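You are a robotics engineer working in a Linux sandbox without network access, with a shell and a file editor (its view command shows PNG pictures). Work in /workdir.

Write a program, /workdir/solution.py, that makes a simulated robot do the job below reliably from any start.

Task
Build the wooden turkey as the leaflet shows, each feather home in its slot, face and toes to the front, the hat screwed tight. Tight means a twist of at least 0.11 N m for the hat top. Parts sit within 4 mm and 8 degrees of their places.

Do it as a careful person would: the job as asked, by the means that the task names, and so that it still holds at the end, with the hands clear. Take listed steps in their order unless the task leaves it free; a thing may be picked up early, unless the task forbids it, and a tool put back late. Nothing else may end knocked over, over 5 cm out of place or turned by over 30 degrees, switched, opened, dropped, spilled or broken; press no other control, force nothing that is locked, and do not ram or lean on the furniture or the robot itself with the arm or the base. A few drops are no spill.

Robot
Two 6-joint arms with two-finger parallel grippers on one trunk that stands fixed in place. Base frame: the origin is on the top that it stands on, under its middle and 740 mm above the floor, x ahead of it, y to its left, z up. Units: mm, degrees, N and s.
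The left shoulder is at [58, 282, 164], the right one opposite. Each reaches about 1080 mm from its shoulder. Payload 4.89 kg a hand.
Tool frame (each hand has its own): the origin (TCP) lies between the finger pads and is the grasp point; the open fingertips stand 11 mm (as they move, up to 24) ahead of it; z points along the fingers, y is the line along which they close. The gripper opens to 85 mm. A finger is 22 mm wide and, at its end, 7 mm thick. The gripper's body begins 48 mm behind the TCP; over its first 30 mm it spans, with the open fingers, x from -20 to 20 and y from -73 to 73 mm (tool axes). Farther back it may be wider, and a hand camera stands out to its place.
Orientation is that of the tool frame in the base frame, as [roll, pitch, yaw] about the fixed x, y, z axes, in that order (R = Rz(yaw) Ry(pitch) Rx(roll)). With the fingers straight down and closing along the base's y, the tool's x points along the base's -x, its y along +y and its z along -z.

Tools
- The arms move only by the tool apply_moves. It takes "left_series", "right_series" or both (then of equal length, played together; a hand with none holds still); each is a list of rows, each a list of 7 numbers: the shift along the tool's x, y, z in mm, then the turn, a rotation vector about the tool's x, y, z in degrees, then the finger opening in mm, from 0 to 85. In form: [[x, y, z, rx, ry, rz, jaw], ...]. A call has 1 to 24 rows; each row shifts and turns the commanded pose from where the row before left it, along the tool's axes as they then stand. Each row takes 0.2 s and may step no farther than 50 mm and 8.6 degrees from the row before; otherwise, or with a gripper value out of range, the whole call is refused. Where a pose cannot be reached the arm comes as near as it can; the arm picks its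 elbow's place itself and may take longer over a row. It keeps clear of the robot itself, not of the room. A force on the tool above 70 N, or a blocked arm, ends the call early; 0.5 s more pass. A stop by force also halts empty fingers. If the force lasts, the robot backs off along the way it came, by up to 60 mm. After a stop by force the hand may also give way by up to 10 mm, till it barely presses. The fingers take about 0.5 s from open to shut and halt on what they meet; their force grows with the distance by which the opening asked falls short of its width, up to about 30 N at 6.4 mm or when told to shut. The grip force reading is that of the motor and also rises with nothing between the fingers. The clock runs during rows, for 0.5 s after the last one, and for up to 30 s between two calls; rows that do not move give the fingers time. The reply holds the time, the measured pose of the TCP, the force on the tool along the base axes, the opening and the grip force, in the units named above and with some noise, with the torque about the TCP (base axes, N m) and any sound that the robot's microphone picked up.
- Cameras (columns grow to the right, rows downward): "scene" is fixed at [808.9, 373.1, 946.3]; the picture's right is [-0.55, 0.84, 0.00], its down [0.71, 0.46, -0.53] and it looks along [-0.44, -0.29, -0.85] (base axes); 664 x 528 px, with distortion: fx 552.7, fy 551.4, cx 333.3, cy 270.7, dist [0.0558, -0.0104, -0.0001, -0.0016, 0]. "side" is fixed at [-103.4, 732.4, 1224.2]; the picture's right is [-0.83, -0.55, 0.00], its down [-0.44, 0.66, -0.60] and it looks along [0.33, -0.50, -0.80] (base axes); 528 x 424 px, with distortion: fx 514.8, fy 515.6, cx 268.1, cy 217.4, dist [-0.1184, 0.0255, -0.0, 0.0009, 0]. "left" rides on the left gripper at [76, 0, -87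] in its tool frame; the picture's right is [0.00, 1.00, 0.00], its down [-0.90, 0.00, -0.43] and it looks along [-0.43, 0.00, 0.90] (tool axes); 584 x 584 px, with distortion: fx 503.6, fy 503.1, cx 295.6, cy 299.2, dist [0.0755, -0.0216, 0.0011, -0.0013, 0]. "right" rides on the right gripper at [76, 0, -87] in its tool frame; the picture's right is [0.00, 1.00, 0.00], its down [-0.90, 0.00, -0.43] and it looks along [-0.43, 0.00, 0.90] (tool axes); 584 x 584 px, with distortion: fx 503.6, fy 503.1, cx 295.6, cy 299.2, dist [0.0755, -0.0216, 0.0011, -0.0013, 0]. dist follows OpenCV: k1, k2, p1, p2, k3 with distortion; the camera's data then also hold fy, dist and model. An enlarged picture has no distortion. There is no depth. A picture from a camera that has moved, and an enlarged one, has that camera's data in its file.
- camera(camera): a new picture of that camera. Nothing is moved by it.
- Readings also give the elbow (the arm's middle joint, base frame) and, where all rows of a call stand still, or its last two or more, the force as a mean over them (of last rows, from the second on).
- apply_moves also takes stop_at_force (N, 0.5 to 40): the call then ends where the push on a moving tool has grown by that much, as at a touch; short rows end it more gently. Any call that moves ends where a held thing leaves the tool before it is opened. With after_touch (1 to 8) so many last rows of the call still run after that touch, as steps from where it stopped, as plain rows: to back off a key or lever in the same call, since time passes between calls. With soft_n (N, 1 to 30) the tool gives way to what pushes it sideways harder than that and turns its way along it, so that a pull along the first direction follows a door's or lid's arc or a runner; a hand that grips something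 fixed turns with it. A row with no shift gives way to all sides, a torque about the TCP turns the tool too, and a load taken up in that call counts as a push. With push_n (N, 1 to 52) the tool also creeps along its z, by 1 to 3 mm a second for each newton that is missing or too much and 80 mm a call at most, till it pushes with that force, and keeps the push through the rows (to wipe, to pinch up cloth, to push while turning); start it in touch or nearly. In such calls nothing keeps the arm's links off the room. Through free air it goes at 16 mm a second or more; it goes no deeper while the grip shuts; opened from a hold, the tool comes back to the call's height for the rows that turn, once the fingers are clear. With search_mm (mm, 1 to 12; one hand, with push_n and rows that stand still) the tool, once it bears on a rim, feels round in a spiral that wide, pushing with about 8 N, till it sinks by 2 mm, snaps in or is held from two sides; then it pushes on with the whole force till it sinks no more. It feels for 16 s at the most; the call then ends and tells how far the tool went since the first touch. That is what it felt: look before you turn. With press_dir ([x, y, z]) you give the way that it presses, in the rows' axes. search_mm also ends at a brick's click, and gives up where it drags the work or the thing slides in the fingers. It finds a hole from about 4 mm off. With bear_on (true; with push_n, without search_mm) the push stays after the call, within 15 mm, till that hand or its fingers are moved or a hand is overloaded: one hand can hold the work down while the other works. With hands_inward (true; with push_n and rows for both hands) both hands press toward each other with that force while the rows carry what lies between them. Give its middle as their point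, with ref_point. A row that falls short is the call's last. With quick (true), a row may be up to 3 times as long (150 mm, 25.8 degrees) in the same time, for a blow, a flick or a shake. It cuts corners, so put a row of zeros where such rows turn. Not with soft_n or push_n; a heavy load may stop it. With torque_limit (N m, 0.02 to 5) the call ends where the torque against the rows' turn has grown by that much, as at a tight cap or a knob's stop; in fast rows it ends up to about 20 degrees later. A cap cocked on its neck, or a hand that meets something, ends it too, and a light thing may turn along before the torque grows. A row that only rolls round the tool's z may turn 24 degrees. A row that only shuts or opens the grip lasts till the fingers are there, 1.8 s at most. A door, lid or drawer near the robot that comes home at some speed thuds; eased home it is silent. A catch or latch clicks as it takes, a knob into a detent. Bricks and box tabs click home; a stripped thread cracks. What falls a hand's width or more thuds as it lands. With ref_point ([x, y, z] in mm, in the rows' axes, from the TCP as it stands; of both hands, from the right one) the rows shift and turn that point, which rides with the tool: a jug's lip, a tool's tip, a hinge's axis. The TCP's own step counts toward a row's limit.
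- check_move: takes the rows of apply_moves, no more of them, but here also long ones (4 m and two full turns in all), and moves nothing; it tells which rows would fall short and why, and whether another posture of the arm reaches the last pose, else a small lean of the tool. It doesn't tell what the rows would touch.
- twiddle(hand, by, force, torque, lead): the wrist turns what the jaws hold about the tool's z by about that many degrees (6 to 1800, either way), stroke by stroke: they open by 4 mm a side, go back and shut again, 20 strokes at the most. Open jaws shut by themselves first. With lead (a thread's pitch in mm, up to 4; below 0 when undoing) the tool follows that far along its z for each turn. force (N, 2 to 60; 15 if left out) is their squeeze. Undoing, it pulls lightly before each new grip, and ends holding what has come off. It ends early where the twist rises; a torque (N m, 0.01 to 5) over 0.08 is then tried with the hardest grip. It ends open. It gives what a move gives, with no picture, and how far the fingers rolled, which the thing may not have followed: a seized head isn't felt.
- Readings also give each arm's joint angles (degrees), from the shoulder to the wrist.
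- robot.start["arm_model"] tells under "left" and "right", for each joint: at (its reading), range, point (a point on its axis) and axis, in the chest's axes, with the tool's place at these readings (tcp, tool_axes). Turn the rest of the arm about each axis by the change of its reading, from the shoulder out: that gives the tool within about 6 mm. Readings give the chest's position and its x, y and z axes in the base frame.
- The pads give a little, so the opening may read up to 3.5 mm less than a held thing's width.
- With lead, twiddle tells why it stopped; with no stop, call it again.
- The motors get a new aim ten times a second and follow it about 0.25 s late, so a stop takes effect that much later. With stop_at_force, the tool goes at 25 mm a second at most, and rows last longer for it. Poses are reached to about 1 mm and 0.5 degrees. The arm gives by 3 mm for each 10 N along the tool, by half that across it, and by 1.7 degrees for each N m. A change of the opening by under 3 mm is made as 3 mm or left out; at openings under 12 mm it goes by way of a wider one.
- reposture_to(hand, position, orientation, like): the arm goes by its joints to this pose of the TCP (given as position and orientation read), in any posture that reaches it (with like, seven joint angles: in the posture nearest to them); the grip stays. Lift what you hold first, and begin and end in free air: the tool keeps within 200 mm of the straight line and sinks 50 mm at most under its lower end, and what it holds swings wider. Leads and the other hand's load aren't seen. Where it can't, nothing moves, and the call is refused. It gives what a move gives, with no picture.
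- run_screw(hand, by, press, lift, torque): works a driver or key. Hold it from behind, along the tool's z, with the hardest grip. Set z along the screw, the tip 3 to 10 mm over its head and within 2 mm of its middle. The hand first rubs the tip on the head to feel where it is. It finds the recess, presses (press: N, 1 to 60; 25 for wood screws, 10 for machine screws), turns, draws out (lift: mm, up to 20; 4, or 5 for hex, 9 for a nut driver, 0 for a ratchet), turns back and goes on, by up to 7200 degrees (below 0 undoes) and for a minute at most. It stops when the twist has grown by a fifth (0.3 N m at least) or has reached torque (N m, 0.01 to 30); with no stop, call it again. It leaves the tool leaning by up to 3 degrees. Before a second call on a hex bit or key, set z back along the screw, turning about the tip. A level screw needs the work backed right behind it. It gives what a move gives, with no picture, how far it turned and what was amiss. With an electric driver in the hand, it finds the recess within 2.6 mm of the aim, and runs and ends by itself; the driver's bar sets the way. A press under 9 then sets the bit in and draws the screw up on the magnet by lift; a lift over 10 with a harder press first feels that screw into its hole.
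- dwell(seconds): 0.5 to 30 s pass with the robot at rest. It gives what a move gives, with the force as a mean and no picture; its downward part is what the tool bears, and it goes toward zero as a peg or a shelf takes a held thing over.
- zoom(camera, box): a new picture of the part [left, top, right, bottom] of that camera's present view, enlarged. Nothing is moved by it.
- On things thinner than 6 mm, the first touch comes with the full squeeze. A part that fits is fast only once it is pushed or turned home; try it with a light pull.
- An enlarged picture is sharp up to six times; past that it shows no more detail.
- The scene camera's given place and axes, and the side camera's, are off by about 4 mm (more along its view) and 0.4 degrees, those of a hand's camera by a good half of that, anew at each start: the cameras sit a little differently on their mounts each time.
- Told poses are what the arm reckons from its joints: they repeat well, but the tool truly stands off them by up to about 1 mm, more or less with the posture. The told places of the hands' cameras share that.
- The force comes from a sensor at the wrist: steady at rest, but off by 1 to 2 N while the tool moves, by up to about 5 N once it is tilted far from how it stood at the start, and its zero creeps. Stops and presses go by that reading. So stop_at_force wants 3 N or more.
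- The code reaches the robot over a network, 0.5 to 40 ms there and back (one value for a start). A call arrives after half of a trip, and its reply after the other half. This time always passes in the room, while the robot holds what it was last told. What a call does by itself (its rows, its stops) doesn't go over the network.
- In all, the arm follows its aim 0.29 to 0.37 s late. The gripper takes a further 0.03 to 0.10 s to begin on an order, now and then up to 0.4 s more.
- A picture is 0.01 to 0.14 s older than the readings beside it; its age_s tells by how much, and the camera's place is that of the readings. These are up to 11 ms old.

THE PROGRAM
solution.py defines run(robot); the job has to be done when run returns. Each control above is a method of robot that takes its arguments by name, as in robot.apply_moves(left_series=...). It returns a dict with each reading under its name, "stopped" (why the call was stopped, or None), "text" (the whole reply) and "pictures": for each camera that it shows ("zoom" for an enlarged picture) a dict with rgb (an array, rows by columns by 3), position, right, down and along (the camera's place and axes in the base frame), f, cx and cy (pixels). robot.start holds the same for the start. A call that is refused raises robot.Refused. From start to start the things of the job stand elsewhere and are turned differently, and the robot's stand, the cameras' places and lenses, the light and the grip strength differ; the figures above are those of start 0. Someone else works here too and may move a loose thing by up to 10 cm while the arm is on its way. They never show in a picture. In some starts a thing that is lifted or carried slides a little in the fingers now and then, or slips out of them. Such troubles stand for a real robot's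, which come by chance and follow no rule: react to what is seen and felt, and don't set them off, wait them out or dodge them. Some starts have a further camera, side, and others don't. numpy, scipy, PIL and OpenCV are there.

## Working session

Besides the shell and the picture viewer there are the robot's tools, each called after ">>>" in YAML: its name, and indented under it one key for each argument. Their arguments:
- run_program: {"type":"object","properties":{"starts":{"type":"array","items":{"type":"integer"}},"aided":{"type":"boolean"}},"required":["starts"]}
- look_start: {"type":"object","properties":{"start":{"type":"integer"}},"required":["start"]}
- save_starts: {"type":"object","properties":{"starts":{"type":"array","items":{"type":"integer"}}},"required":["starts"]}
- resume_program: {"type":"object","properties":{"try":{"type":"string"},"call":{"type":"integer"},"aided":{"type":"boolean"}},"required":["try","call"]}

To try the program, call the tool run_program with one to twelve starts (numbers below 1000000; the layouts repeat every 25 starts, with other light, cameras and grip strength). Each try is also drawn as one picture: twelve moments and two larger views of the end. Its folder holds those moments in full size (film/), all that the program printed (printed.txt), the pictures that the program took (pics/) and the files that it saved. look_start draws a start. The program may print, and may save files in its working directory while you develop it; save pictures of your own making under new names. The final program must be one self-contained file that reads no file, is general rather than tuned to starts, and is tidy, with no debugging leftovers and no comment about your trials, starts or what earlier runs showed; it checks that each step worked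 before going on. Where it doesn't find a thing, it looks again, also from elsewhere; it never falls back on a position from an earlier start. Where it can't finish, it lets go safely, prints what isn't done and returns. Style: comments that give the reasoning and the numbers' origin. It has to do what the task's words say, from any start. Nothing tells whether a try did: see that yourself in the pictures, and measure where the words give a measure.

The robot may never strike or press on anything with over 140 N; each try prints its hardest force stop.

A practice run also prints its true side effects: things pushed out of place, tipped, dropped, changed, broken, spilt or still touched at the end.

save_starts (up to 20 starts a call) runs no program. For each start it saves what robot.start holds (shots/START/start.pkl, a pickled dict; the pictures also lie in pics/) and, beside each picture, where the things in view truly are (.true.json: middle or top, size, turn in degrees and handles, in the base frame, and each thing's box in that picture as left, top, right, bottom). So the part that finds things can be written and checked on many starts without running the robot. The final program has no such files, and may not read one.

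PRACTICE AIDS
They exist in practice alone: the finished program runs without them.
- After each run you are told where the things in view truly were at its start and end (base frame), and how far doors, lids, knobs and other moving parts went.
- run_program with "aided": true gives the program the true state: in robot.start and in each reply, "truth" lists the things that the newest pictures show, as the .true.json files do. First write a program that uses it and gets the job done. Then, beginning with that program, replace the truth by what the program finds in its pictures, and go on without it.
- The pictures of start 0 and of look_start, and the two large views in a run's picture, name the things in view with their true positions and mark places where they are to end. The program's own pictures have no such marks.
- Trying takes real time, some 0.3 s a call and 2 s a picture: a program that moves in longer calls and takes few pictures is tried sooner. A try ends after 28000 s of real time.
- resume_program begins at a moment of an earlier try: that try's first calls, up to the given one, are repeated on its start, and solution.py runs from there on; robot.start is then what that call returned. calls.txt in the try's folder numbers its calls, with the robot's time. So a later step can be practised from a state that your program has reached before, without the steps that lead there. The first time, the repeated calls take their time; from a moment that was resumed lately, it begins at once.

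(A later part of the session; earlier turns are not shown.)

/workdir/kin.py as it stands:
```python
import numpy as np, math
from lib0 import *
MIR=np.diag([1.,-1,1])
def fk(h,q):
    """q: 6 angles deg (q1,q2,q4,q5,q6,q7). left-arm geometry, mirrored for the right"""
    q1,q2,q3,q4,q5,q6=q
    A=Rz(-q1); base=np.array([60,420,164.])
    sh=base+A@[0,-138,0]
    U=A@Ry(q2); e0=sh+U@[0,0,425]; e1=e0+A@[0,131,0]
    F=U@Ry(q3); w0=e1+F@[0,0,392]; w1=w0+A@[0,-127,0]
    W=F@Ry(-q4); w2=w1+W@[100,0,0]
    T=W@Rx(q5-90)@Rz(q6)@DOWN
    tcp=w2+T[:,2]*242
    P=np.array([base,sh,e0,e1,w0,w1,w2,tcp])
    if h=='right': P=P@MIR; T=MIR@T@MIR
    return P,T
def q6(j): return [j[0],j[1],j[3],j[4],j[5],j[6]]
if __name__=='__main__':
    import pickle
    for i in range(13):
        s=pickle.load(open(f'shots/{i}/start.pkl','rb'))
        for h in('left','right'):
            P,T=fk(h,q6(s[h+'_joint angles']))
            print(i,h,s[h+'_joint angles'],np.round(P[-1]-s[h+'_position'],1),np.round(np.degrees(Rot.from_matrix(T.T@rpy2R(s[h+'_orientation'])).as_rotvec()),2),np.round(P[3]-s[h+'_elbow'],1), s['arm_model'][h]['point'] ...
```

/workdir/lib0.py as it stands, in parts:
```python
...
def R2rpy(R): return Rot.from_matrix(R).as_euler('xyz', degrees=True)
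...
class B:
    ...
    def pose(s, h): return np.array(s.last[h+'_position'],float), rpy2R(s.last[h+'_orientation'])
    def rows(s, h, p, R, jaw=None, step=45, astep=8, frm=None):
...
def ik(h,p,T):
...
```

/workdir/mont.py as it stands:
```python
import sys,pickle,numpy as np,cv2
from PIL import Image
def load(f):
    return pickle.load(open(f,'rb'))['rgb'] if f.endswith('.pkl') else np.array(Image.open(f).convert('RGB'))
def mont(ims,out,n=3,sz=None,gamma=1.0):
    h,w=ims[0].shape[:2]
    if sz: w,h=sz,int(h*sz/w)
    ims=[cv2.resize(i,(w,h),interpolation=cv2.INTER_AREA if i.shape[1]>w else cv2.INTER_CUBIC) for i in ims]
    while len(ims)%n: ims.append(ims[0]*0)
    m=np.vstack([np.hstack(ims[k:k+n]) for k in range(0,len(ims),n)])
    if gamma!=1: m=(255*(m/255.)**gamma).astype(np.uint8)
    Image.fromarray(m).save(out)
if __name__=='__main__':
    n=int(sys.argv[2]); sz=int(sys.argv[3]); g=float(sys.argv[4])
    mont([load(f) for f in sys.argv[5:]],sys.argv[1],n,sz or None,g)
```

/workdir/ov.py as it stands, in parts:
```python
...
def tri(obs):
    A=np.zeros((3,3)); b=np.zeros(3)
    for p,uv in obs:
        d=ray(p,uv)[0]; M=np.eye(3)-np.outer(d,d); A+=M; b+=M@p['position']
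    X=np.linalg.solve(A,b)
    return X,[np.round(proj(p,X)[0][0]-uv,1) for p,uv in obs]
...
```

View /workdir/v/a.png

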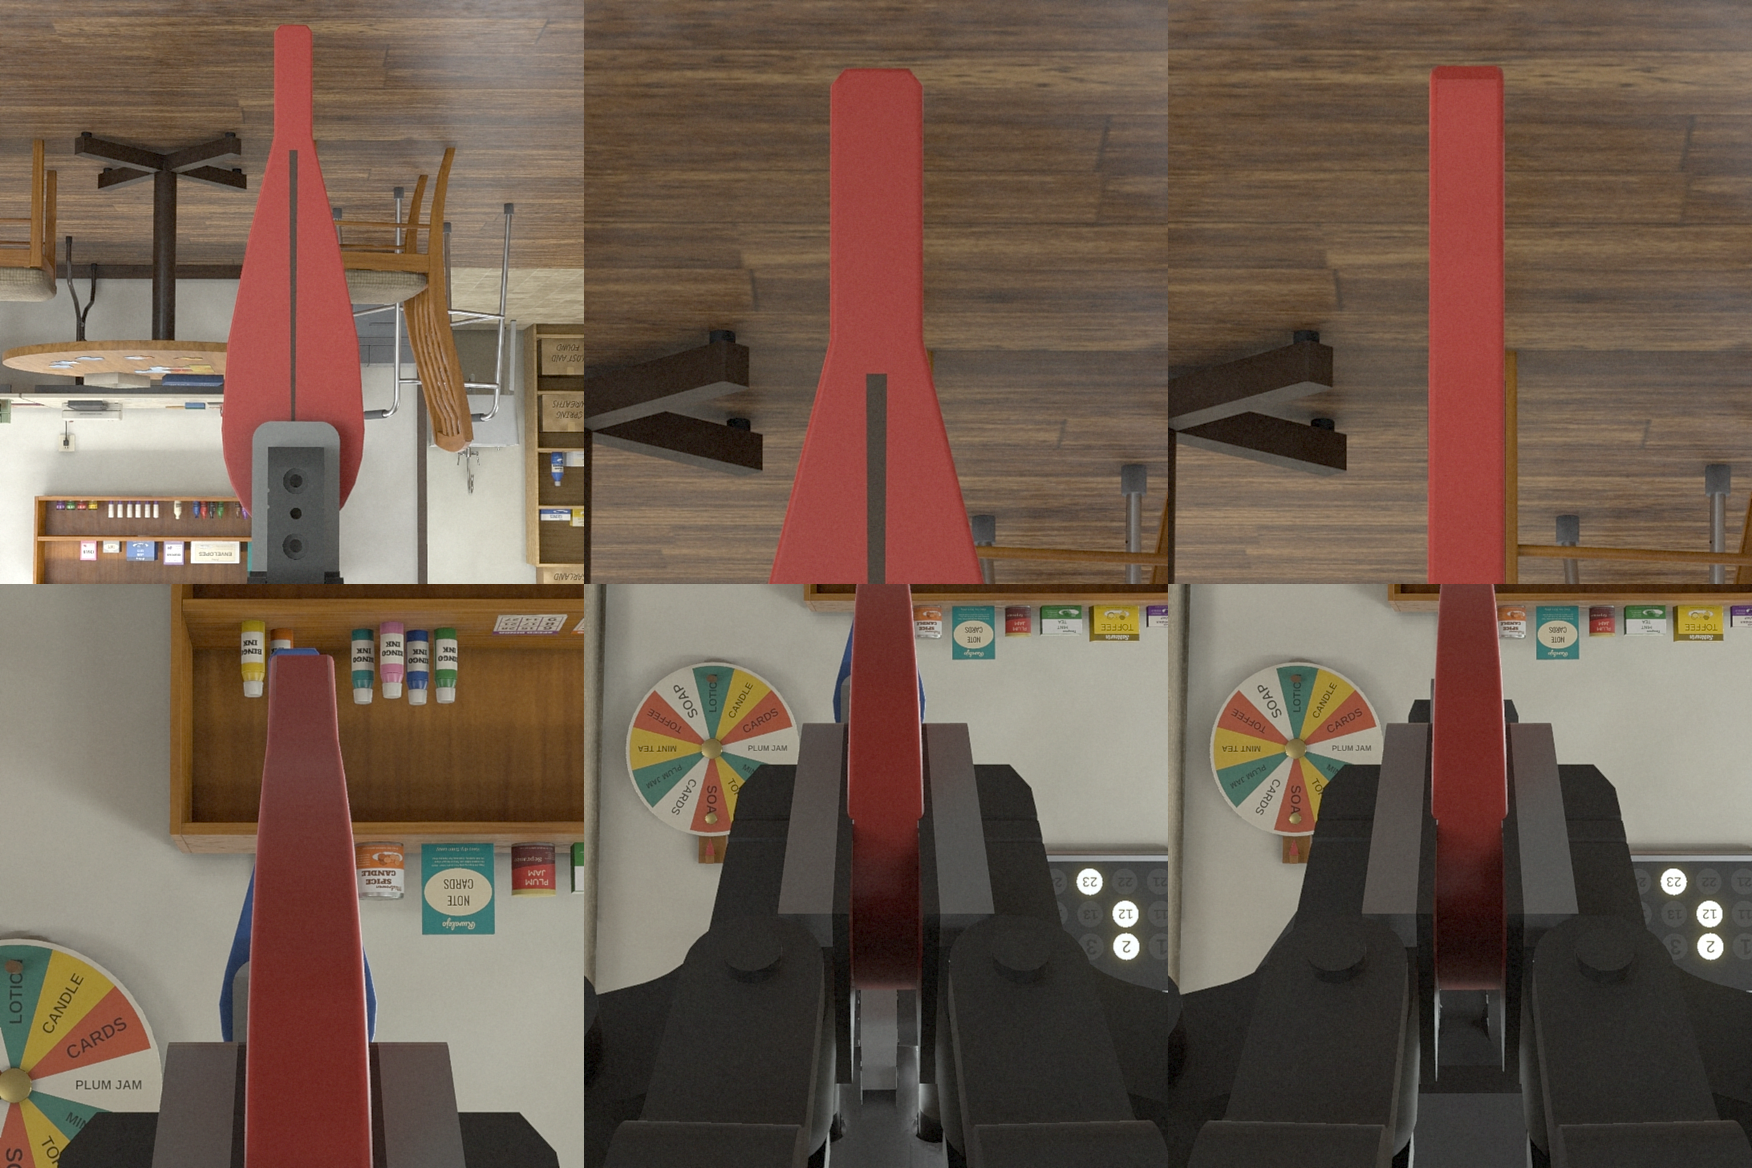

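View /workdir/v/b.png

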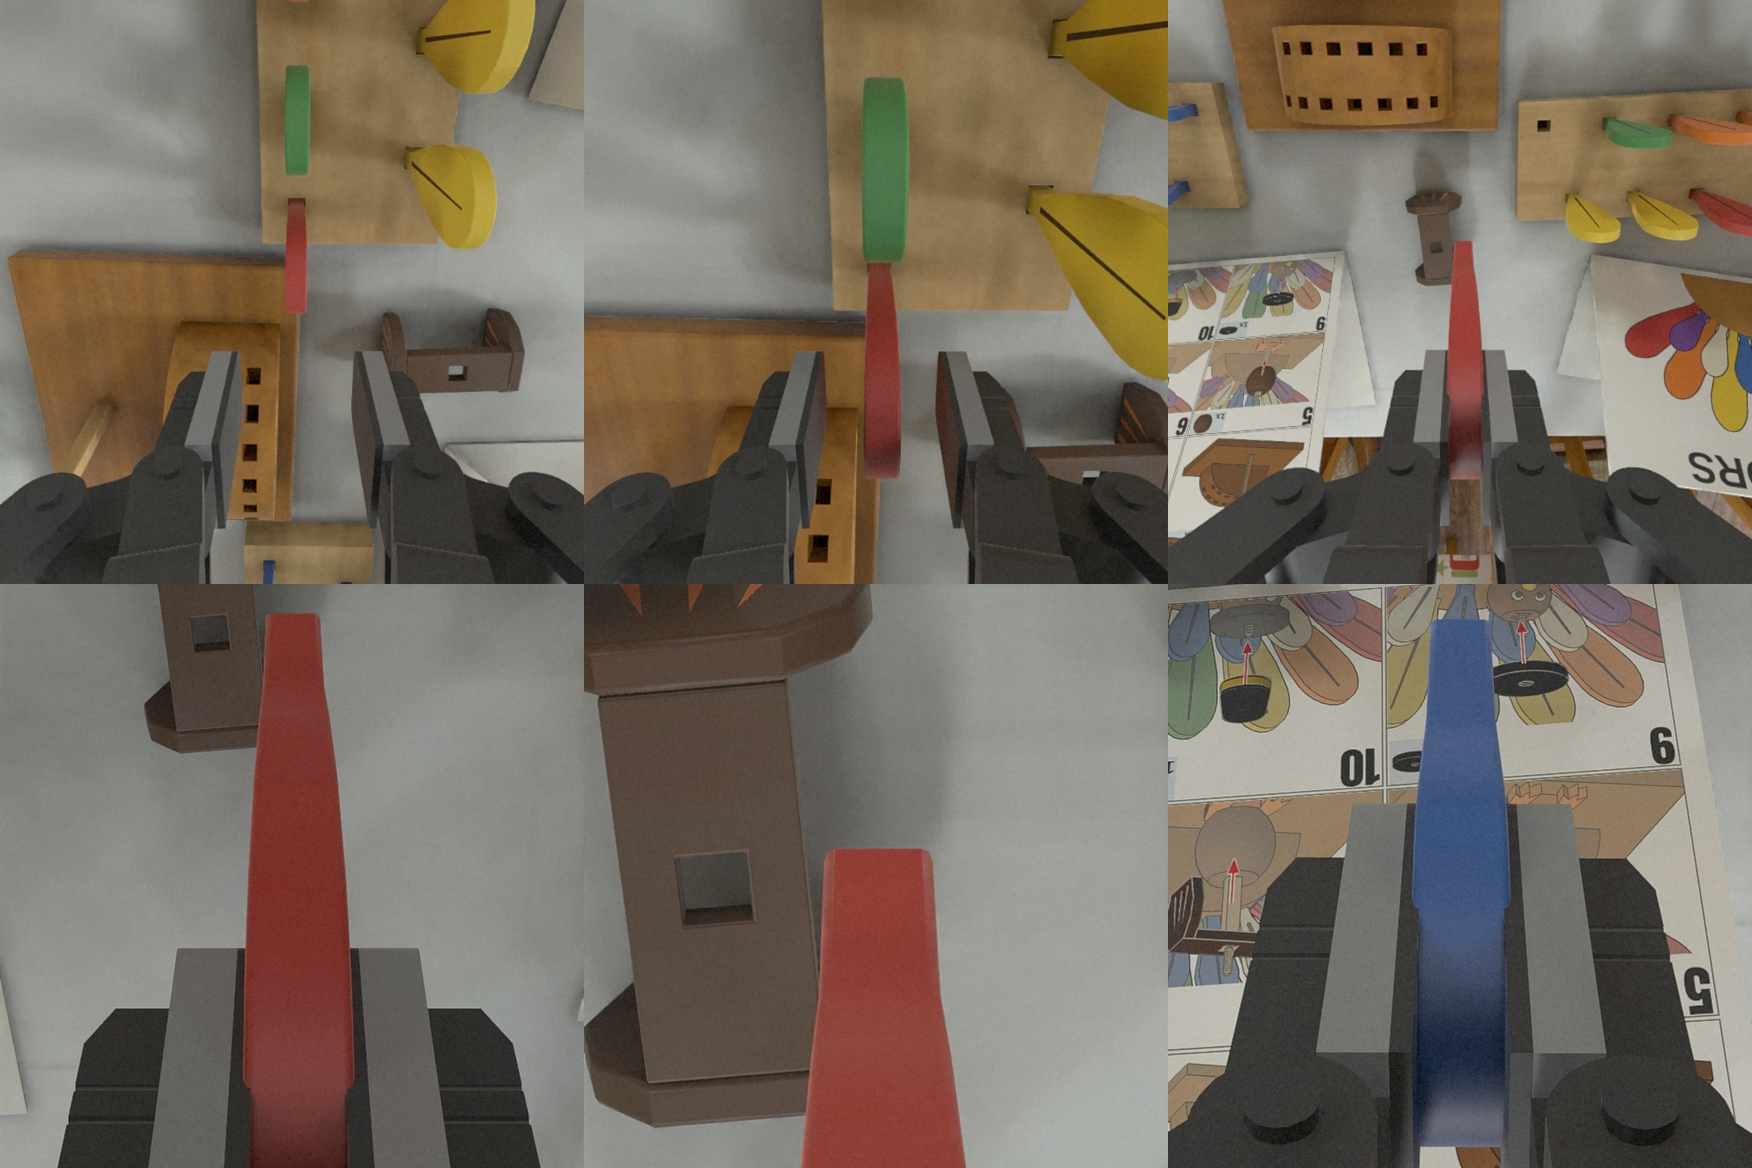

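```bash
cd /workdir; cat lib0.py > solution.py; cat >> solution.py <<'EOF'
def run(robot):
    b=B(robot); h='left'
    cp,cR=b.pose(h); rec=[]
    def mv(rows,tag,**kw):
        nonlocal cp,cR
        for r in rows:
            cp=cp+cR@r[:3]; cR=cR@Rot.from_rotvec(np.radians(r[3:6])).as_matrix()
        b.last=robot.apply_moves(left_series=[[float(x) for x in r]+[85] for r in rows],**kw)
        p,R=b.pose(h)
        b.last=robot.dwell(seconds=0.5)
        p2,R2=b.pose(h)
        rec.append((tag,cp,cR,p,R,p2,R2))
        print(tag,np.round(rows[-1],1),'e0',np.round(p-cp,2),'e',np.round(p2-cp,2),np.round(np.degrees(Rot.from_matrix(R2@cR.T).as_rotvec()),2),'dq',np.round(ik(h,p2,R2)-ik(h,cp,cR),2))
    rng=np.random.default_rng(0)
    mv([[0,0,-40,0,0,0]]*2,'up'); mv([[40,0,0,0,0,0]]*5,'back')
    for i in range(8): mv([list(rng.normal(size=3)*8)+list(rng.normal(size=3)*2)],'big')
    for i in range(8): mv([list(rng.normal(size=3)*1.5)+[0,0,0]],'mid')
    for i in range(10): mv([[0,0.3,0,0,0,0]],'y')
    for i in range(10): mv([[0,0,0.3,0,0,0]],'z')
    for i in range(6): mv([[0,0,0,0,0,0.25]],'rz')
    for i in range(6): mv([[0,0,0,0,0.25,0]],'ry')
    for i in range(4): mv([[0,0,1,0,0,0]]*5,'slow',stop_at_force=5)
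    for i in range(4): mv([[0,0.2,-3,0,0,0],[0,0,3,0,0,0]],'wig')
    pickle.dump(rec,open('rec.pkl','wb'))
EOF
```

```text
(no output)
```

>>> run_program:
  starts: [3]

```text
start 3: the program ran to its end; ended at 115 s after 116 calls; force stops 0; side effects: none; picture: runs/007_start3/film.png
truly, at the start (base frame, mm): turkey stand middle [190.0, 20.0, 81.0], turned -90.0 degrees; red feather middle [275.0, 169.0, 75.0], turned -88.0 degrees; orange feather middle [271.0, 337.0, 75.0], turned -88.0 degrees; yellow feather middle [337.0, 255.0, 75.0], turned -88.0 degrees; green feather middle [274.0, 225.0, 75.0], turned -88.0 degrees; yellow feather middle [338.0, 199.0, 75.0], turned -88.0 degrees; orange feather middle [272.0, 281.0, 75.0], turned -88.0 degrees; red feather middle [336.0, 311.0, 75.0], turned -88.0 degrees; purple feather middle [328.0, -201.0, 51.0], turned -89.0 degrees; cream feather middle [264.0, -178.0, 51.0], turned -89.0 degrees; blue feather middle [327.0, -153.0, 51.0], turned -89.0 degrees; blue feather middle [263.0, -130.0, 51.0], turned -89.0 degrees; cream feather middle [329.0, -249.0, 51.0], turned -89.0 degrees; purple feather middle [265.0, -226.0, 51.0], turned -89.0 degrees; orange feet middle [-5.0, 137.0, 5.0], turned -5.0 degrees; turkey body middle [194.0, -263.0, 28.0], turned 171.0 degrees
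truly, at the end (base frame, mm): turkey stand middle [190.0, 20.0, 81.0], turned -90.0 degrees; red feather middle [275.0, 169.0, 75.0], turned -88.0 degrees; orange feather middle [271.0, 337.0, 75.0], turned -88.0 degrees; yellow feather middle [337.0, 255.0, 75.0], turned -88.0 degrees; green feather middle [274.0, 225.0, 75.0], turned -88.0 degrees; yellow feather middle [338.0, 199.0, 75.0], turned -88.0 degrees; orange feather middle [272.0, 281.0, 75.0], turned -88.0 degrees; red feather middle [336.0, 311.0, 75.0], turned -88.0 degrees; purple feather middle [328.0, -201.0, 51.0], turned -89.0 degrees; cream feather middle [264.0, -178.0, 51.0], turned -89.0 degrees; blue feather middle [327.0, -153.0, 51.0], turned -89.0 degrees; blue feather middle [263.0, -130.0, 51.0], turned -89.0 degrees; cream feather middle [329.0, -249.0, 51.0], turned -89.0 degrees; purple feather middle [265.0, -226.0, 51.0], turned -89.0 degrees; orange feet middle [-5.0, 137.0, 5.0], turned -5.0 degrees; turkey body middle [194.0, -263.0, 28.0], turned 171.0 degrees
4  0.23] [-0.18  0.08 -0.06] dq [-0.21 -0.07 -0.   -0.09 -0.22 -0.25]
rz [0.  0.  0.  0.  0.  0.2] e0 [-0.04  0.34  0.23] e [-0.04  0.34  0.23] [-0.2   0.09  0.19] dq [-0.21 -0.07 -0.   -0.09 -0.22  0.  ]
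rz [0.  0.  0.  0.  0.  0.2] e0 [-0.04  0.34  0.13] e [-0.04  0.34  0.23] [-0.22  0.09 -0.06] dq [-0.24 -0.09  0.01 -0.08 -0.26 -0.28]
rz [0.  0.  0.  0.  0.  0.2] e0 [-0.04  0.34  0.13] e [-0.04  0.34  0.13] [-0.24  0.09  0.19] dq [-0.24 -0.09  0.03 -0.07 -0.26 -0.03]
rz [0.  0.  0.  0.  0.  0.2] e0 [-0.04  0.24  0.13] e [-0.04  0.24  0.13] [ 0.25  0.1  -0.02] dq [ 0.11  0.13 -0.14 -0.19  0.21  0.08]
rz [0.  0.  0.  0.  0.  0.2] e0 [-0.04  0.24  0.13] e [-0.04  0.24  0.13] [0.23 0.1  0.23] dq [ 0.11  0.13 -0.14 -0.19  0.21  0.33]
ry [0.  0.  0.  0.  0.2 0. ] e0 [-0.04  0.24  0.13] e [-0.04  0.24  0.13] [ 0.18 -0.14  0.23] dq [ 0.14 -0.01  0.01  0.07  0.25  0.35]
ry [0.  0.  0.  0.  0.2 0. ] e0 [0.06 0.24 0.13] e [0.06 0.24 0.13] [0.13 0.12 0.22] dq [ 0.03  0.11 -0.13 -0.18  0.1   0.24]
ry [0.  0.  0.  0.  0.2 0. ] e0 [0.06 0.24 0.13] e [0.06 0.24 0.13] [ 0.08 -0.12  0.21] dq [ 0.06 -0.03  0.03  0.08  0.14  0.26]
ry [0.  0.  0.  0.  0.2 0. ] e0 [0.06 0.24 0.13] e [0.16 0.24 0.13] [0.01 0.04 0.2 ] dq [-0.04  0.03 -0.05 -0.07  0.01  0.16]
ry [0.  0.  0.  0.  0.2 0. ] e0 [0.16 0.24 0.13] e [0.16 0.24 0.13] [-0.03 -0.2   0.2 ] dq [-0.01 -0.11  0.11  0.19  0.05  0.19]
ry [0.  0.  0.  0.  0.2 0. ] e0 [0.16 0.24 0.03] e [0.26 0.24 0.13] [-0.08  0.06  0.19] dq [-0.12  0.01 -0.03 -0.06 -0.09  0.08]
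slow [0 0 1 0 0 0] e0 [0.17 0.05 0.12] e [0.17 0.05 0.12] [-0.08  0.06  0.19] dq [-0.08  0.02 -0.04 -0.05 -0.09  0.12]
slow [0 0 1 0 0 0] e0 [-0.32  0.26 -0.29] e [-0.32  0.26 -0.29] [-0.08  0.06  0.19] dq [-0.09 -0.07  0.07 -0.03 -0.09  0.11]
slow [0 0 1 0 0 0] e0 [ 0.4  -0.03 -0.1 ] e [ 0.4  -0.03 -0.1 ] [-0.08  0.06  0.19] dq [-0.08  0.05 -0.02 -0.01 -0.09  0.12]
slow [0 0 1 0 0 0] e0 [0.01 0.28 0.19] e [0.11 0.28 0.19] [-0.08  0.06  0.19] dq [-0.12 -0.01 -0.03 -0.08 -0.09  0.08]
wig [0 0 3 0 0 0] e0 [ 0.07  0.09 -0.11] e [ 0.07  0.09 -0.01] [-0.08  0.06  0.19] dq [-0.08 -0.   -0.01 -0.04 -0.09  0.12]
wig [0 0 3 0 0 0] e0 [ 0.04 -0.11 -0.31] e [ 0.04 -0.11 -0.31] [-0.08  0.06  0.19] dq [-0.05  0.01  0.03  0.01 -0.09  0.15]
wig [0 0 3 0 0 0] e0 [ 0.3   0.39 -0.21] e [ 0.3   0.39 -0.31] [-0.08  0.06  0.19] dq [-0.15 -0.01  0.04  0.   -0.1   0.05]
wig [0 0 3 0 0 0] e0 [ 0.26  0.2  -0.51] e [ 0.26  0.2  -0.41] [-0.08  0.06  0.19] dq [-0.11  0.    0.05  0.02 -0.09  0.09]
```

```bash
cd /workdir; cat runs/007_start3/printed.txt | sed 's/  */ /g'
```

```text
up [ 0 0 -40 0 0 0] e0 [0.4 0. 0.3] e [0.4 0. 0. ] [0. 0. 0.] dq [-0.01 0.05 -0.05 -0. 0. -0.01]
back [40 0 0 0 0 0] e0 [ 0. 0. -0.4] e [ 0.1 -0.2 -0.3] [0. 0. 0.] dq [0.02 0.03 0.03 0.05 0. 0.02]
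big [ 1. -1.1 5.1 0.2 -1.1 0.7] e0 [ 0.21 -0.14 0.22] e [ 0.11 -0.14 0.22] [0.2 0.07 0.22] dq [ 0.13 0.15 -0.17 -0.16 0.17 0.35]
big [10.4 7.6 -5.6 -2.5 -1.2 0.1] e0 [ 0.14 0.23 -0.08] e [0.34 0.23 0.02] [-0.13 0.32 -0.28] dq [-0.24 0.1 -0.13 -0.25 -0.25 -0.51]
big [-18.6 -1.8 -10. -1.5 -1.1 -0.6] e0 [-0.01 0.14 -0.12] e [-0.01 0.14 -0.02] [-0.07 0.14 0.05] dq [-0.1 0.02 -0.04 -0.12 -0.12 -0.05]
big [ 3.3 8.3 -1. 2.7 -1.3 0.7] e0 [ 0.24 -0.12 -0.59] e [ 0.14 -0.22 -0.69] [-0.09 -0.06 -0.19] dq [-0.03 -0.05 0.16 0.21 -0.08 -0.22]
big [ 7.2 0.8 -5.9 -1.8 -0.9 0.4] e0 [0.42 0.3 0.37] e [0.52 0.2 0.27] [-0.17 0.04 0.07] dq [-0.19 -0.01 -0.03 -0. -0.18 -0.11]
big [-8.1 -1.7 -1.3 1.1 0.4 0.7] e0 [ 0.55 0.24 -0.21] e [ 0.35 0.14 -0.21] [-0.05 0.08 -0.12] dq [-0.11 0.02 0. -0.01 -0.1 -0.23]
big [-5.2 -1. 6.3 3. -2.5 3. ] e0 [ 0.2 -0.12 0.2 ] e [ 0.2 -0.02 0.3 ] [ 0.06 -0.25 0.07] dq [ 0.11 -0.05 0.06 0.21 0.17 0.15]
big [10.8 6.3 2.1 -0.6 2.9 3.9] e0 [-0.03 0.53 0.11] e [-0.13 0.43 0.11] [-0.21 -0.21 0.09] dq [-0.15 -0.25 0.21 0.23 -0.13 -0.05]
mid [2.7 2. 0.5 0. 0. 0. ] e0 [ 0.17 0.16 -0.35] e [ 0.17 0.16 -0.55] [-0.22 -0.31 0.09] dq [-0.11 -0.26 0.34 0.45 -0.11 -0.01]
mid [-1.8 -0. 1. 0. 0. 0. ] e0 [ 0.4 0.56 -0.52] e [ 0.3 0.56 -0.52] [-0.22 -0.31 0.09] dq [-0.19 -0.28 0.35 0.44 -0.11 -0.09]
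mid [-1.9 0.6 0.6 0. 0. 0. ] e0 [ 0.16 0.09 -0.04] e [ 0.16 0.09 -0.04] [-0.22 -0.31 0.09] dq [-0.1 -0.24 0.25 0.38 -0.11 0. ]
mid [ 1. -1.8 -1. 0. 0. 0. ] e0 [-0.15 -0.03 -0.23] e [-0.25 -0.03 -0.23] [-0.22 -0.31 0.09] dq [-0.05 -0.27 0.3 0.4 -0.1 0.05]
mid [-0.7 -1.8 2.6 0. 0. 0. ] e0 [ 0.27 -0.08 0.23] e [ 0.27 -0.08 0.33] [-0.22 -0.31 0.09] dq [-0.07 -0.2 0.18 0.35 -0.1 0.03]
mid [-0.7 0.5 -0.4 0. 0. 0. ] e0 [ 0.49 0.65 -0.12] e [ 0.19 0.45 -0.12] [-0.22 -0.31 0.09] dq [-0.16 -0.27 0.29 0.39 -0.11 -0.06]
mid [2.4 2. 1. 0. 0. 0. ] e0 [0.43 0.13 0.11] e [0.43 0.13 0.11] [-0.22 -0.31 0.09] dq [-0.12 -0.21 0.21 0.38 -0.11 -0.02]
mid [-3.3 0.1 1. 0. 0. 0. ] e0 [-0.02 0.58 -0.45] e [-0.02 0.58 -0.45] [-0.22 -0.31 0.09] dq [-0.17 -0.31 0.36 0.41 -0.11 -0.07]
y [0. 0.3 0. 0. 0. 0. ] e0 [-0.07 0.29 -0.45] e [-0.07 0.29 -0.45] [-0.22 -0.31 0.09] dq [-0.12 -0.29 0.34 0.42 -0.11 -0.02]
y [0. 0.3 0. 0. 0. 0. ] e0 [-0.11 -0.01 -0.45] e [-0.11 -0.01 -0.45] [-0.22 -0.31 0.09] dq [-0.07 -0.27 0.33 0.43 -0.1 0.04]
y [0. 0.3 0. 0. 0. 0. ] e0 [-0.16 -0.31 -0.45] e [-0.16 -0.31 -0.45] [-0.22 -0.31 0.09] dq [-0.01 -0.24 0.32 0.44 -0.1 0.09]
y [0. 0.3 0. 0. 0. 0. ] e0 [-0.31 0.3 -0.45] e [-0.31 0.3 -0.45] [-0.22 -0.31 0.09] dq [-0.11 -0.32 0.36 0.41 -0.11 -0. ]
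y [0. 0.3 0. 0. 0. 0. ] e0 [-0.36 0. -0.45] e [-0.36 0. -0.45] [-0.22 -0.31 0.09] dq [-0.05 -0.29 0.35 0.42 -0.1 0.05]
y [0. 0.3 0. 0. 0. 0. ] e0 [-0.4 -0.29 -0.46] e [-0.4 -0.29 -0.46] [-0.22 -0.31 0.09] dq [-0. -0.27 0.33 0.43 -0.1 0.1 ]
y [0. 0.3 0. 0. 0. 0. ] e0 [ 0.25 0.21 -0.46] e [ 0.15 0.11 -0.46] [-0.22 -0.31 0.09] dq [-0.1 -0.25 0.32 0.44 -0.11 -0. ]
y [0. 0.3 0. 0. 0. 0. ] e0 [ 0.1 -0.19 -0.46] e [ 0.1 -0.19 -0.46] [-0.22 -0.31 0.09] dq [-0.05 -0.23 0.31 0.45 -0.1 0.05]
y [0. 0.3 0. 0. 0. 0. ] e0 [ 0.55 0.22 -0.56] e [ 0.55 0.32 -0.66] [-0.22 -0.31 0.09] dq [-0.16 -0.23 0.34 0.48 -0.11 -0.06]
y [0. 0.3 0. 0. 0. 0. ] e0 [ 0.5 0.02 -0.66] e [ 0.5 0.02 -0.66] [-0.22 -0.31 0.09] dq [-0.11 -0.2 0.33 0.49 -0.11 -0.01]
z [0. 0. 0.3 0. 0. 0. ] e0 [ 0.48 0.02 -0.37] e [ 0.48 0.02 -0.37] [-0.22 -0.31 0.09] dq [-0.11 -0.2 0.28 0.45 -0.11 -0.01]
z [0. 0. 0.3 0. 0. 0. ] e0 [ 0.45 0.03 -0.07] e [ 0.45 0.03 -0.07] [-0.22 -0.31 0.09] dq [-0.11 -0.2 0.23 0.4 -0.11 -0. ]
z [0. 0. 0.3 0. 0. 0. ] e0 [0.43 0.03 0.23] e [0.43 0.03 0.23] [-0.22 -0.31 0.09] dq [-0.11 -0.2 0.19 0.36 -0.11 -0. ]
z [0. 0. 0.3 0. 0. 0. ] e0 [ 0.2 0.33 -0.27] e [ 0.2 0.33 -0.27] [-0.22 -0.31 0.09] dq [-0.14 -0.26 0.3 0.41 -0.11 -0.04]
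z [0. 0. 0.3 0. 0. 0. ] e0 [0.18 0.33 0.03] e [0.18 0.33 0.03] [-0.22 -0.31 0.09] dq [-0.14 -0.26 0.25 0.37 -0.11 -0.04]
z [0. 0. 0.3 0. 0. 0. ] e0 [0.16 0.33 0.33] e [0.16 0.33 0.33] [-0.22 -0.31 0.09] dq [-0.14 -0.25 0.21 0.32 -0.11 -0.04]
z [0. 0. 0.3 0. 0. 0. ] e0 [0.13 0.34 0.63] e [0.13 0.34 0.63] [-0.22 -0.31 0.09] dq [-0.14 -0.25 0.16 0.28 -0.11 -0.04]
z [0. 0. 0.3 0. 0. 0. ] e0 [-0.09 0.24 -0.37] e [-0.09 0.24 -0.37] [-0.22 -0.31 0.09] dq [-0.11 -0.29 0.33 0.41 -0.11 -0.01]
z [0. 0. 0.3 0. 0. 0. ] e0 [-0.12 0.24 -0.07] e [-0.12 0.34 -0.07] [-0.22 -0.31 0.09] dq [-0.13 -0.29 0.29 0.36 -0.11 -0.02]
z [0. 0. 0.3 0. 0. 0. ] e0 [-0.14 0.24 0.23] e [-0.14 0.24 0.23] [-0.22 -0.31 0.09] dq [-0.11 -0.28 0.24 0.33 -0.11 -0.01]
rz [0. 0. 0. 0. 0. 0.2] e0 [0.06 0.34 0.23] e [-0.04 0.34 0.23] [-0.18 0.08 -0.06] dq [-0.21 -0.07 -0. -0.09 -0.22 -0.25]
rz [0. 0. 0. 0. 0. 0.2] e0 [-0.04 0.34 0.23] e [-0.04 0.34 0.23] [-0.2 0.09 0.19] dq [-0.21 -0.07 -0. -0.09 -0.22 0. ]
rz [0. 0. 0. 0. 0. 0.2] e0 [-0.04 0.34 0.13] e [-0.04 0.34 0.23] [-0.22 0.09 -0.06] dq [-0.24 -0.09 0.01 -0.08 -0.26 -0.28]
rz [0. 0. 0. 0. 0. 0.2] e0 [-0.04 0.34 0.13] e [-0.04 0.34 0.13] [-0.24 0.09 0.19] dq [-0.24 -0.09 0.03 -0.07 -0.26 -0.03]
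rz [0. 0. 0. 0. 0. 0.2] e0 [-0.04 0.24 0.13] e [-0.04 0.24 0.13] [ 0.25 0.1 -0.02] dq [ 0.11 0.13 -0.14 -0.19 0.21 0.08]
rz [0. 0. 0. 0. 0. 0.2] e0 [-0.04 0.24 0.13] e [-0.04 0.24 0.13] [0.23 0.1 0.23] dq [ 0.11 0.13 -0.14 -0.19 0.21 0.33]
ry [0. 0. 0. 0. 0.2 0. ] e0 [-0.04 0.24 0.13] e [-0.04 0.24 0.13] [ 0.18 -0.14 0.23] dq [ 0.14 -0.01 0.01 0.07 0.25 0.35]
ry [0. 0. 0. 0. 0.2 0. ] e0 [0.06 0.24 0.13] e [0.06 0.24 0.13] [0.13 0.12 0.22] dq [ 0.03 0.11 -0.13 -0.18 0.1 0.24]
ry [0. 0. 0. 0. 0.2 0. ] e0 [0.06 0.24 0.13] e [0.06 0.24 0.13] [ 0.08 -0.12 0.21] dq [ 0.06 -0.03 0.03 0.08 0.14 0.26]
ry [0. 0. 0. 0. 0.2 0. ] e0 [0.06 0.24 0.13] e [0.16 0.24 0.13] [0.01 0.04 0.2 ] dq [-0.04 0.03 -0.05 -0.07 0.01 0.16]
ry [0. 0. 0. 0. 0.2 0. ] e0 [0.16 0.24 0.13] e [0.16 0.24 0.13] [-0.03 -0.2 0.2 ] dq [-0.01 -0.11 0.11 0.19 0.05 0.19]
ry [0. 0. 0. 0. 0.2 0. ] e0 [0.16 0.24 0.03] e [0.26 0.24 0.13] [-0.08 0.06 0.19] dq [-0.12 0.01 -0.03 -0.06 -0.09 0.08]
slow [0 0 1 0 0 0] e0 [0.17 0.05 0.12] e [0.17 0.05 0.12] [-0.08 0.06 0.19] dq [-0.08 0.02 -0.04 -0.05 -0.09 0.12]
slow [0 0 1 0 0 0] e0 [-0.32 0.26 -0.29] e [-0.32 0.26 -0.29] [-0.08 0.06 0.19] dq [-0.09 -0.07 0.07 -0.03 -0.09 0.11]
slow [0 0 1 0 0 0] e0 [ 0.4 -0.03 -0.1 ] e [ 0.4 -0.03 -0.1 ] [-0.08 0.06 0.19] dq [-0.08 0.05 -0.02 -0.01 -0.09 0.12]
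slow [0 0 1 0 0 0] e0 [0.01 0.28 0.19] e [0.11 0.28 0.19] [-0.08 0.06 0.19] dq [-0.12 -0.01 -0.03 -0.08 -0.09 0.08]
wig [0 0 3 0 0 0] e0 [ 0.07 0.09 -0.11] e [ 0.07 0.09 -0.01] [-0.08 0.06 0.19] dq [-0.08 -0. -0.01 -0.04 -0.09 0.12]
wig [0 0 3 0 0 0] e0 [ 0.04 -0.11 -0.31] e [ 0.04 -0.11 -0.31] [-0.08 0.06 0.19] dq [-0.05 0.01 0.03 0.01 -0.09 0.15]
wig [0 0 3 0 0 0] e0 [ 0.3 0.39 -0.21] e [ 0.3 0.39 -0.31] [-0.08 0.06 0.19] dq [-0.15 -0.01 0.04 0. -0.1 0.05]
wig [0 0 3 0 0 0] e0 [ 0.26 0.2 -0.51] e [ 0.26 0.2 -0.41] [-0.08 0.06 0.19] dq [-0.11 0. 0.05 0.02 -0.09 0.09]
```

```bash
cd /workdir; python3 -c "
from lib0 import *
rec=pickle.load(open('runs/007_start3/rec.pkl','rb'))
np.set_printoptions(suppress=True,precision=2)
pp=None
for tag,cp,cR,p,R,p2,R2 in rec[8:]:
    if pp is not None: print(tag,cp,p2,'d base',p2-pp,'d tool',R2.T@(p2-pp),R2rpy(R2))
    pp=p2
"
```

```text
big [335.13 183.67 384.29] [335.  184.1 384.4] d base [-10.1   7.6  -3.8] d tool [11.46  5.9   2.83] [179.8   5.  170.9]
mid [332.83 186.04 383.55] [333.  186.2 383. ] d base [-2.   2.1 -1.4] d tool [2.42 1.75 1.2 ] [179.8   5.1 170.9]
mid [334.7  185.74 382.72] [335.  186.3 382.2] d base [ 2.   0.1 -0.8] d tool [-1.88  0.41  0.97] [179.8   5.1 170.9]
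mid [336.74 186.01 382.24] [336.9 186.1 382.2] d base [ 1.9 -0.2  0. ] d tool [-1.9   0.1   0.17] [179.8   5.1 170.9]
mid [335.35 184.43 383.13] [335.1 184.4 382.9] d base [-1.8 -1.7  0.7] d tool [ 1.44 -1.96 -0.84] [179.8   5.1 170.9]
mid [335.93 182.58 380.57] [336.2 182.5 380.9] d base [ 1.1 -1.9 -2. ] d tool [-1.2  -1.71  2.11] [179.8   5.1 170.9]
mid [336.71 182.95 381.02] [336.9 183.4 380.9] d base [0.7 0.9 0. ] d tool [-0.55  1.    0.05] [179.8   5.1 170.9]
mid [334.77 185.27 379.89] [335.2 185.4 380. ] d base [-1.7  2.  -0.9] d tool [2.07 1.7  0.73] [179.8   5.1 170.9]
mid [338.12 184.82 379.15] [338.1 185.4 378.7] d base [ 2.9  0.  -1.3] d tool [-2.74  0.45  1.55] [179.8   5.1 170.9]
y [338.17 185.11 379.15] [338.1 185.4 378.7] d base [0. 0. 0.] d tool [0. 0. 0.] [179.8   5.1 170.9]
y [338.21 185.41 379.15] [338.1 185.4 378.7] d base [0. 0. 0.] d tool [0. 0. 0.] [179.8   5.1 170.9]
y [338.26 185.71 379.15] [338.1 185.4 378.7] d base [0. 0. 0.] d tool [0. 0. 0.] [179.8   5.1 170.9]
y [338.31 186.   379.15] [338.  186.3 378.7] d base [-0.1  0.9  0. ] d tool [ 0.24  0.87 -0.02] [179.8   5.1 170.9]
y [338.36 186.3  379.15] [338.  186.3 378.7] d base [0. 0. 0.] d tool [0. 0. 0.] [179.8   5.1 170.9]
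y [338.4  186.59 379.16] [338.  186.3 378.7] d base [0. 0. 0.] d tool [0. 0. 0.] [179.8   5.1 170.9]
y [338.45 186.89 379.16] [338.6 187.  378.7] d base [0.6 0.7 0. ] d tool [-0.48  0.79  0.05] [179.8   5.1 170.9]
y [338.5  187.19 379.16] [338.6 187.  378.7] d base [0. 0. 0.] d tool [0. 0. 0.] [179.8   5.1 170.9]
y [338.55 187.48 379.16] [339.1 187.8 378.5] d base [ 0.5  0.8 -0.2] d tool [-0.35  0.87  0.23] [179.8   5.1 170.9]
y [338.6  187.78 379.16] [339.1 187.8 378.5] d base [0. 0. 0.] d tool [0. 0. 0.] [179.8   5.1 170.9]
z [338.62 187.78 378.87] [339.1 187.8 378.5] d base [0. 0. 0.] d tool [0. 0. 0.] [179.8   5.1 170.9]
z [338.65 187.77 378.57] [339.1 187.8 378.5] d base [0. 0. 0.] d tool [0. 0. 0.] [179.8   5.1 170.9]
z [338.67 187.77 378.27] [339.1 187.8 378.5] d base [0. 0. 0.] d tool [0. 0. 0.] [179.8   5.1 170.9]
z [338.7  187.77 377.97] [338.9 188.1 377.7] d base [-0.2  0.3 -0.8] d tool [0.32 0.26 0.78] [179.8   5.1 170.9]
z [338.72 187.77 377.67] [338.9 188.1 377.7] d base [0. 0. 0.] d tool [0. 0. 0.] [179.8   5.1 170.9]
z [338.74 187.77 377.37] [338.9 188.1 377.7] d base [0. 0. 0.] d tool [0. 0. 0.] [179.8   5.1 170.9]
z [338.77 187.76 377.07] [338.9 188.1 377.7] d base [0. 0. 0.] d tool [0. 0. 0.] [179.8   5.1 170.9]
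z [338.79 187.76 376.77] [338.7 188.  376.4] d base [-0.2 -0.1 -1.3] d tool [ 0.3  -0.13  1.28] [179.8   5.1 170.9]
z [338.82 187.76 376.47] [338.7 188.1 376.4] d base [0.  0.1 0. ] d tool [ 0.02  0.1  -0.  ] [179.8   5.1 170.9]
z [338.84 187.76 376.17] [338.7 188.  376.4] d base [ 0.  -0.1  0. ] d tool [-0.02 -0.1   0.  ] [179.8   5.1 170.9]
rz [338.84 187.76 376.17] [338.8 188.1 376.4] d base [0.1 0.1 0. ] d tool [-0.08  0.12  0.01] [179.8   4.7 170.5]
rz [338.84 187.76 376.17] [338.8 188.1 376.4] d base [0. 0. 0.] d tool [0. 0. 0.] [179.8   4.7 170.5]
rz [338.84 187.76 376.17] [338.8 188.1 376.4] d base [0. 0. 0.] d tool [0. 0. 0.] [179.8   4.7 170. ]
rz [338.84 187.76 376.17] [338.8 188.1 376.3] d base [ 0.   0.  -0.1] d tool [ 0.01 -0.    0.1 ] [179.8   4.7 170. ]
rz [338.84 187.76 376.17] [338.8 188.  376.3] d base [ 0.  -0.1  0. ] d tool [-0.02 -0.1   0.  ] [179.3   4.6 169.5]
rz [338.84 187.76 376.17] [338.8 188.  376.3] d base [0. 0. 0.] d tool [0. 0. 0.] [179.3   4.6 169.5]
ry [338.84 187.76 376.17] [338.8 188.  376.3] d base [0. 0. 0.] d tool [0. 0. 0.] [179.3   4.6 169.5]
ry [338.84 187.76 376.17] [338.9 188.  376.3] d base [0.1 0.  0. ] d tool [-0.1   0.02  0.01] [179.4   4.1 169.5]
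ry [338.84 187.76 376.17] [338.9 188.  376.3] d base [0. 0. 0.] d tool [0. 0. 0.] [179.4   4.1 169.5]
ry [338.84 187.76 376.17] [339.  188.  376.3] d base [0.1 0.  0. ] d tool [-0.1   0.02  0.01] [179.5   3.7 169.5]
ry [338.84 187.76 376.17] [339.  188.  376.3] d base [0. 0. 0.] d tool [0. 0. 0.] [179.5   3.7 169.5]
ry [338.84 187.76 376.17] [339.1 188.  376.3] d base [0.1 0.  0. ] d tool [-0.1   0.02  0.01] [179.6   3.2 169.5]
slow [339.13 187.75 371.18] [339.3 187.8 371.3] d base [ 0.2 -0.2 -5. ] d tool [ 0.05 -0.2   5.  ] [179.6   3.2 169.5]
slow [339.42 187.74 366.19] [339.1 188.  365.9] d base [-0.2  0.2 -5.4] d tool [0.53 0.12 5.38] [179.6   3.2 169.5]
slow [339.7  187.73 361.2 ] [340.1 187.7 361.1] d base [ 1.  -0.3 -4.8] d tool [-0.77 -0.15  4.85] [179.6   3.2 169.5]
slow [339.99 187.72 356.21] [340.1 188.  356.4] d base [ 0.   0.3 -4.7] d tool [0.32 0.26 4.69] [179.6   3.2 169.5]
wig [340.03 187.91 356.21] [340.1 188.  356.2] d base [ 0.   0.  -0.2] d tool [ 0.01 -0.    0.2 ] [179.6   3.2 169.5]
wig [340.06 188.11 356.21] [340.1 188.  355.9] d base [ 0.   0.  -0.3] d tool [ 0.02 -0.    0.3 ] [179.6   3.2 169.5]
wig [340.1  188.31 356.21] [340.4 188.7 355.9] d base [0.3 0.7 0. ] d tool [-0.17  0.74  0.01] [179.6   3.2 169.5]
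wig [340.14 188.5  356.21] [340.4 188.7 355.8] d base [ 0.   0.  -0.1] d tool [ 0.01 -0.    0.1 ] [179.6   3.2 169.5]
```

```bash
cd /workdir; cat > t1.py <<'EOF'
from ov import *
from mont import mont
R='runs/005_start3/'
L=lambda n: pickle.load(open(R+n+'.pkl','rb'))
def slots(p):
    g=cv2.GaussianBlur(p['rgb'][...,0].astype(np.float32),(0,0),1.5)
    bg=cv2.medianBlur(p['rgb'][...,0],101).astype(np.float32)
    m=(g<0.72*bg).astype(np.uint8); m=cv2.morphologyEx(m,cv2.MORPH_OPEN,np.ones((5,5)))
    n,l,st,c=cv2.connectedComponentsWithStats(m)
    return [c[i] for i in range(1,n) if 150<st[i,4]<2500]
A=L('hub0');Bp=L('hub1');C=L('hub2')
for c in slots(A):
    best=None
    for c2 in slots(Bp):
        for c3 in slots(C):
            X,e=tri([(A,c),(Bp,c2),(C,c3)]); e=np.abs(e).sum()
            if best is None or e<best[0]: best=(e,X)
    print(np.round(c),np.round(best[0],1),np.round(best[1],1))
P0,P1,P6=L('post0'),L('post1'),L('post6')
print(tri([(P0,(296,223)),(P1,(298,336)),(P6,(258,382))]))
print(tri([(P0,(296,298)),(P1,(298,241)),(P6,(287,235))]))
EOF
python3 t1.py
```

```text
[251. 228.] 7.2 [213.7   6.2   7.9]
[174. 228.] 8.0 [217.  -11.5  81.6]
[336. 228.] 8.5 [217.   30.6  88.1]
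[413. 229.] 7.9 [216.9  51.3  81.5]
[114. 230.] 7.7 [217.1 -29.1  69. ]
[472. 232.] 7.1 [217.   68.6  69. ]
[ 93. 358.] 7.1 [252.5 -36.1  61.7]
[492. 360.] 6.8 [252.5  75.8  60.8]
[141. 363.] 7.8 [252.6 -20.7  76.5]
[445. 364.] 7.9 [252.5  60.5  76.3]
[210. 366.] 7.9 [252.5  -1.4  86.1]
[293. 367.] 7.7 [252.5  19.9  89.5]
[376. 366.] 8.2 [252.5  41.2  86. ]
(array([147.09360028,  19.56232256, 161.53274957]), [array([3.2, 2. ]), array([-1.6,  1.3]), array([-3.3, -0.5])])
(array([147.22586598,  19.55667098, 141.40864948]), [array([2.8, 2.3]), array([-0.9,  0.8]), array([-3.5, -0.1])])
```

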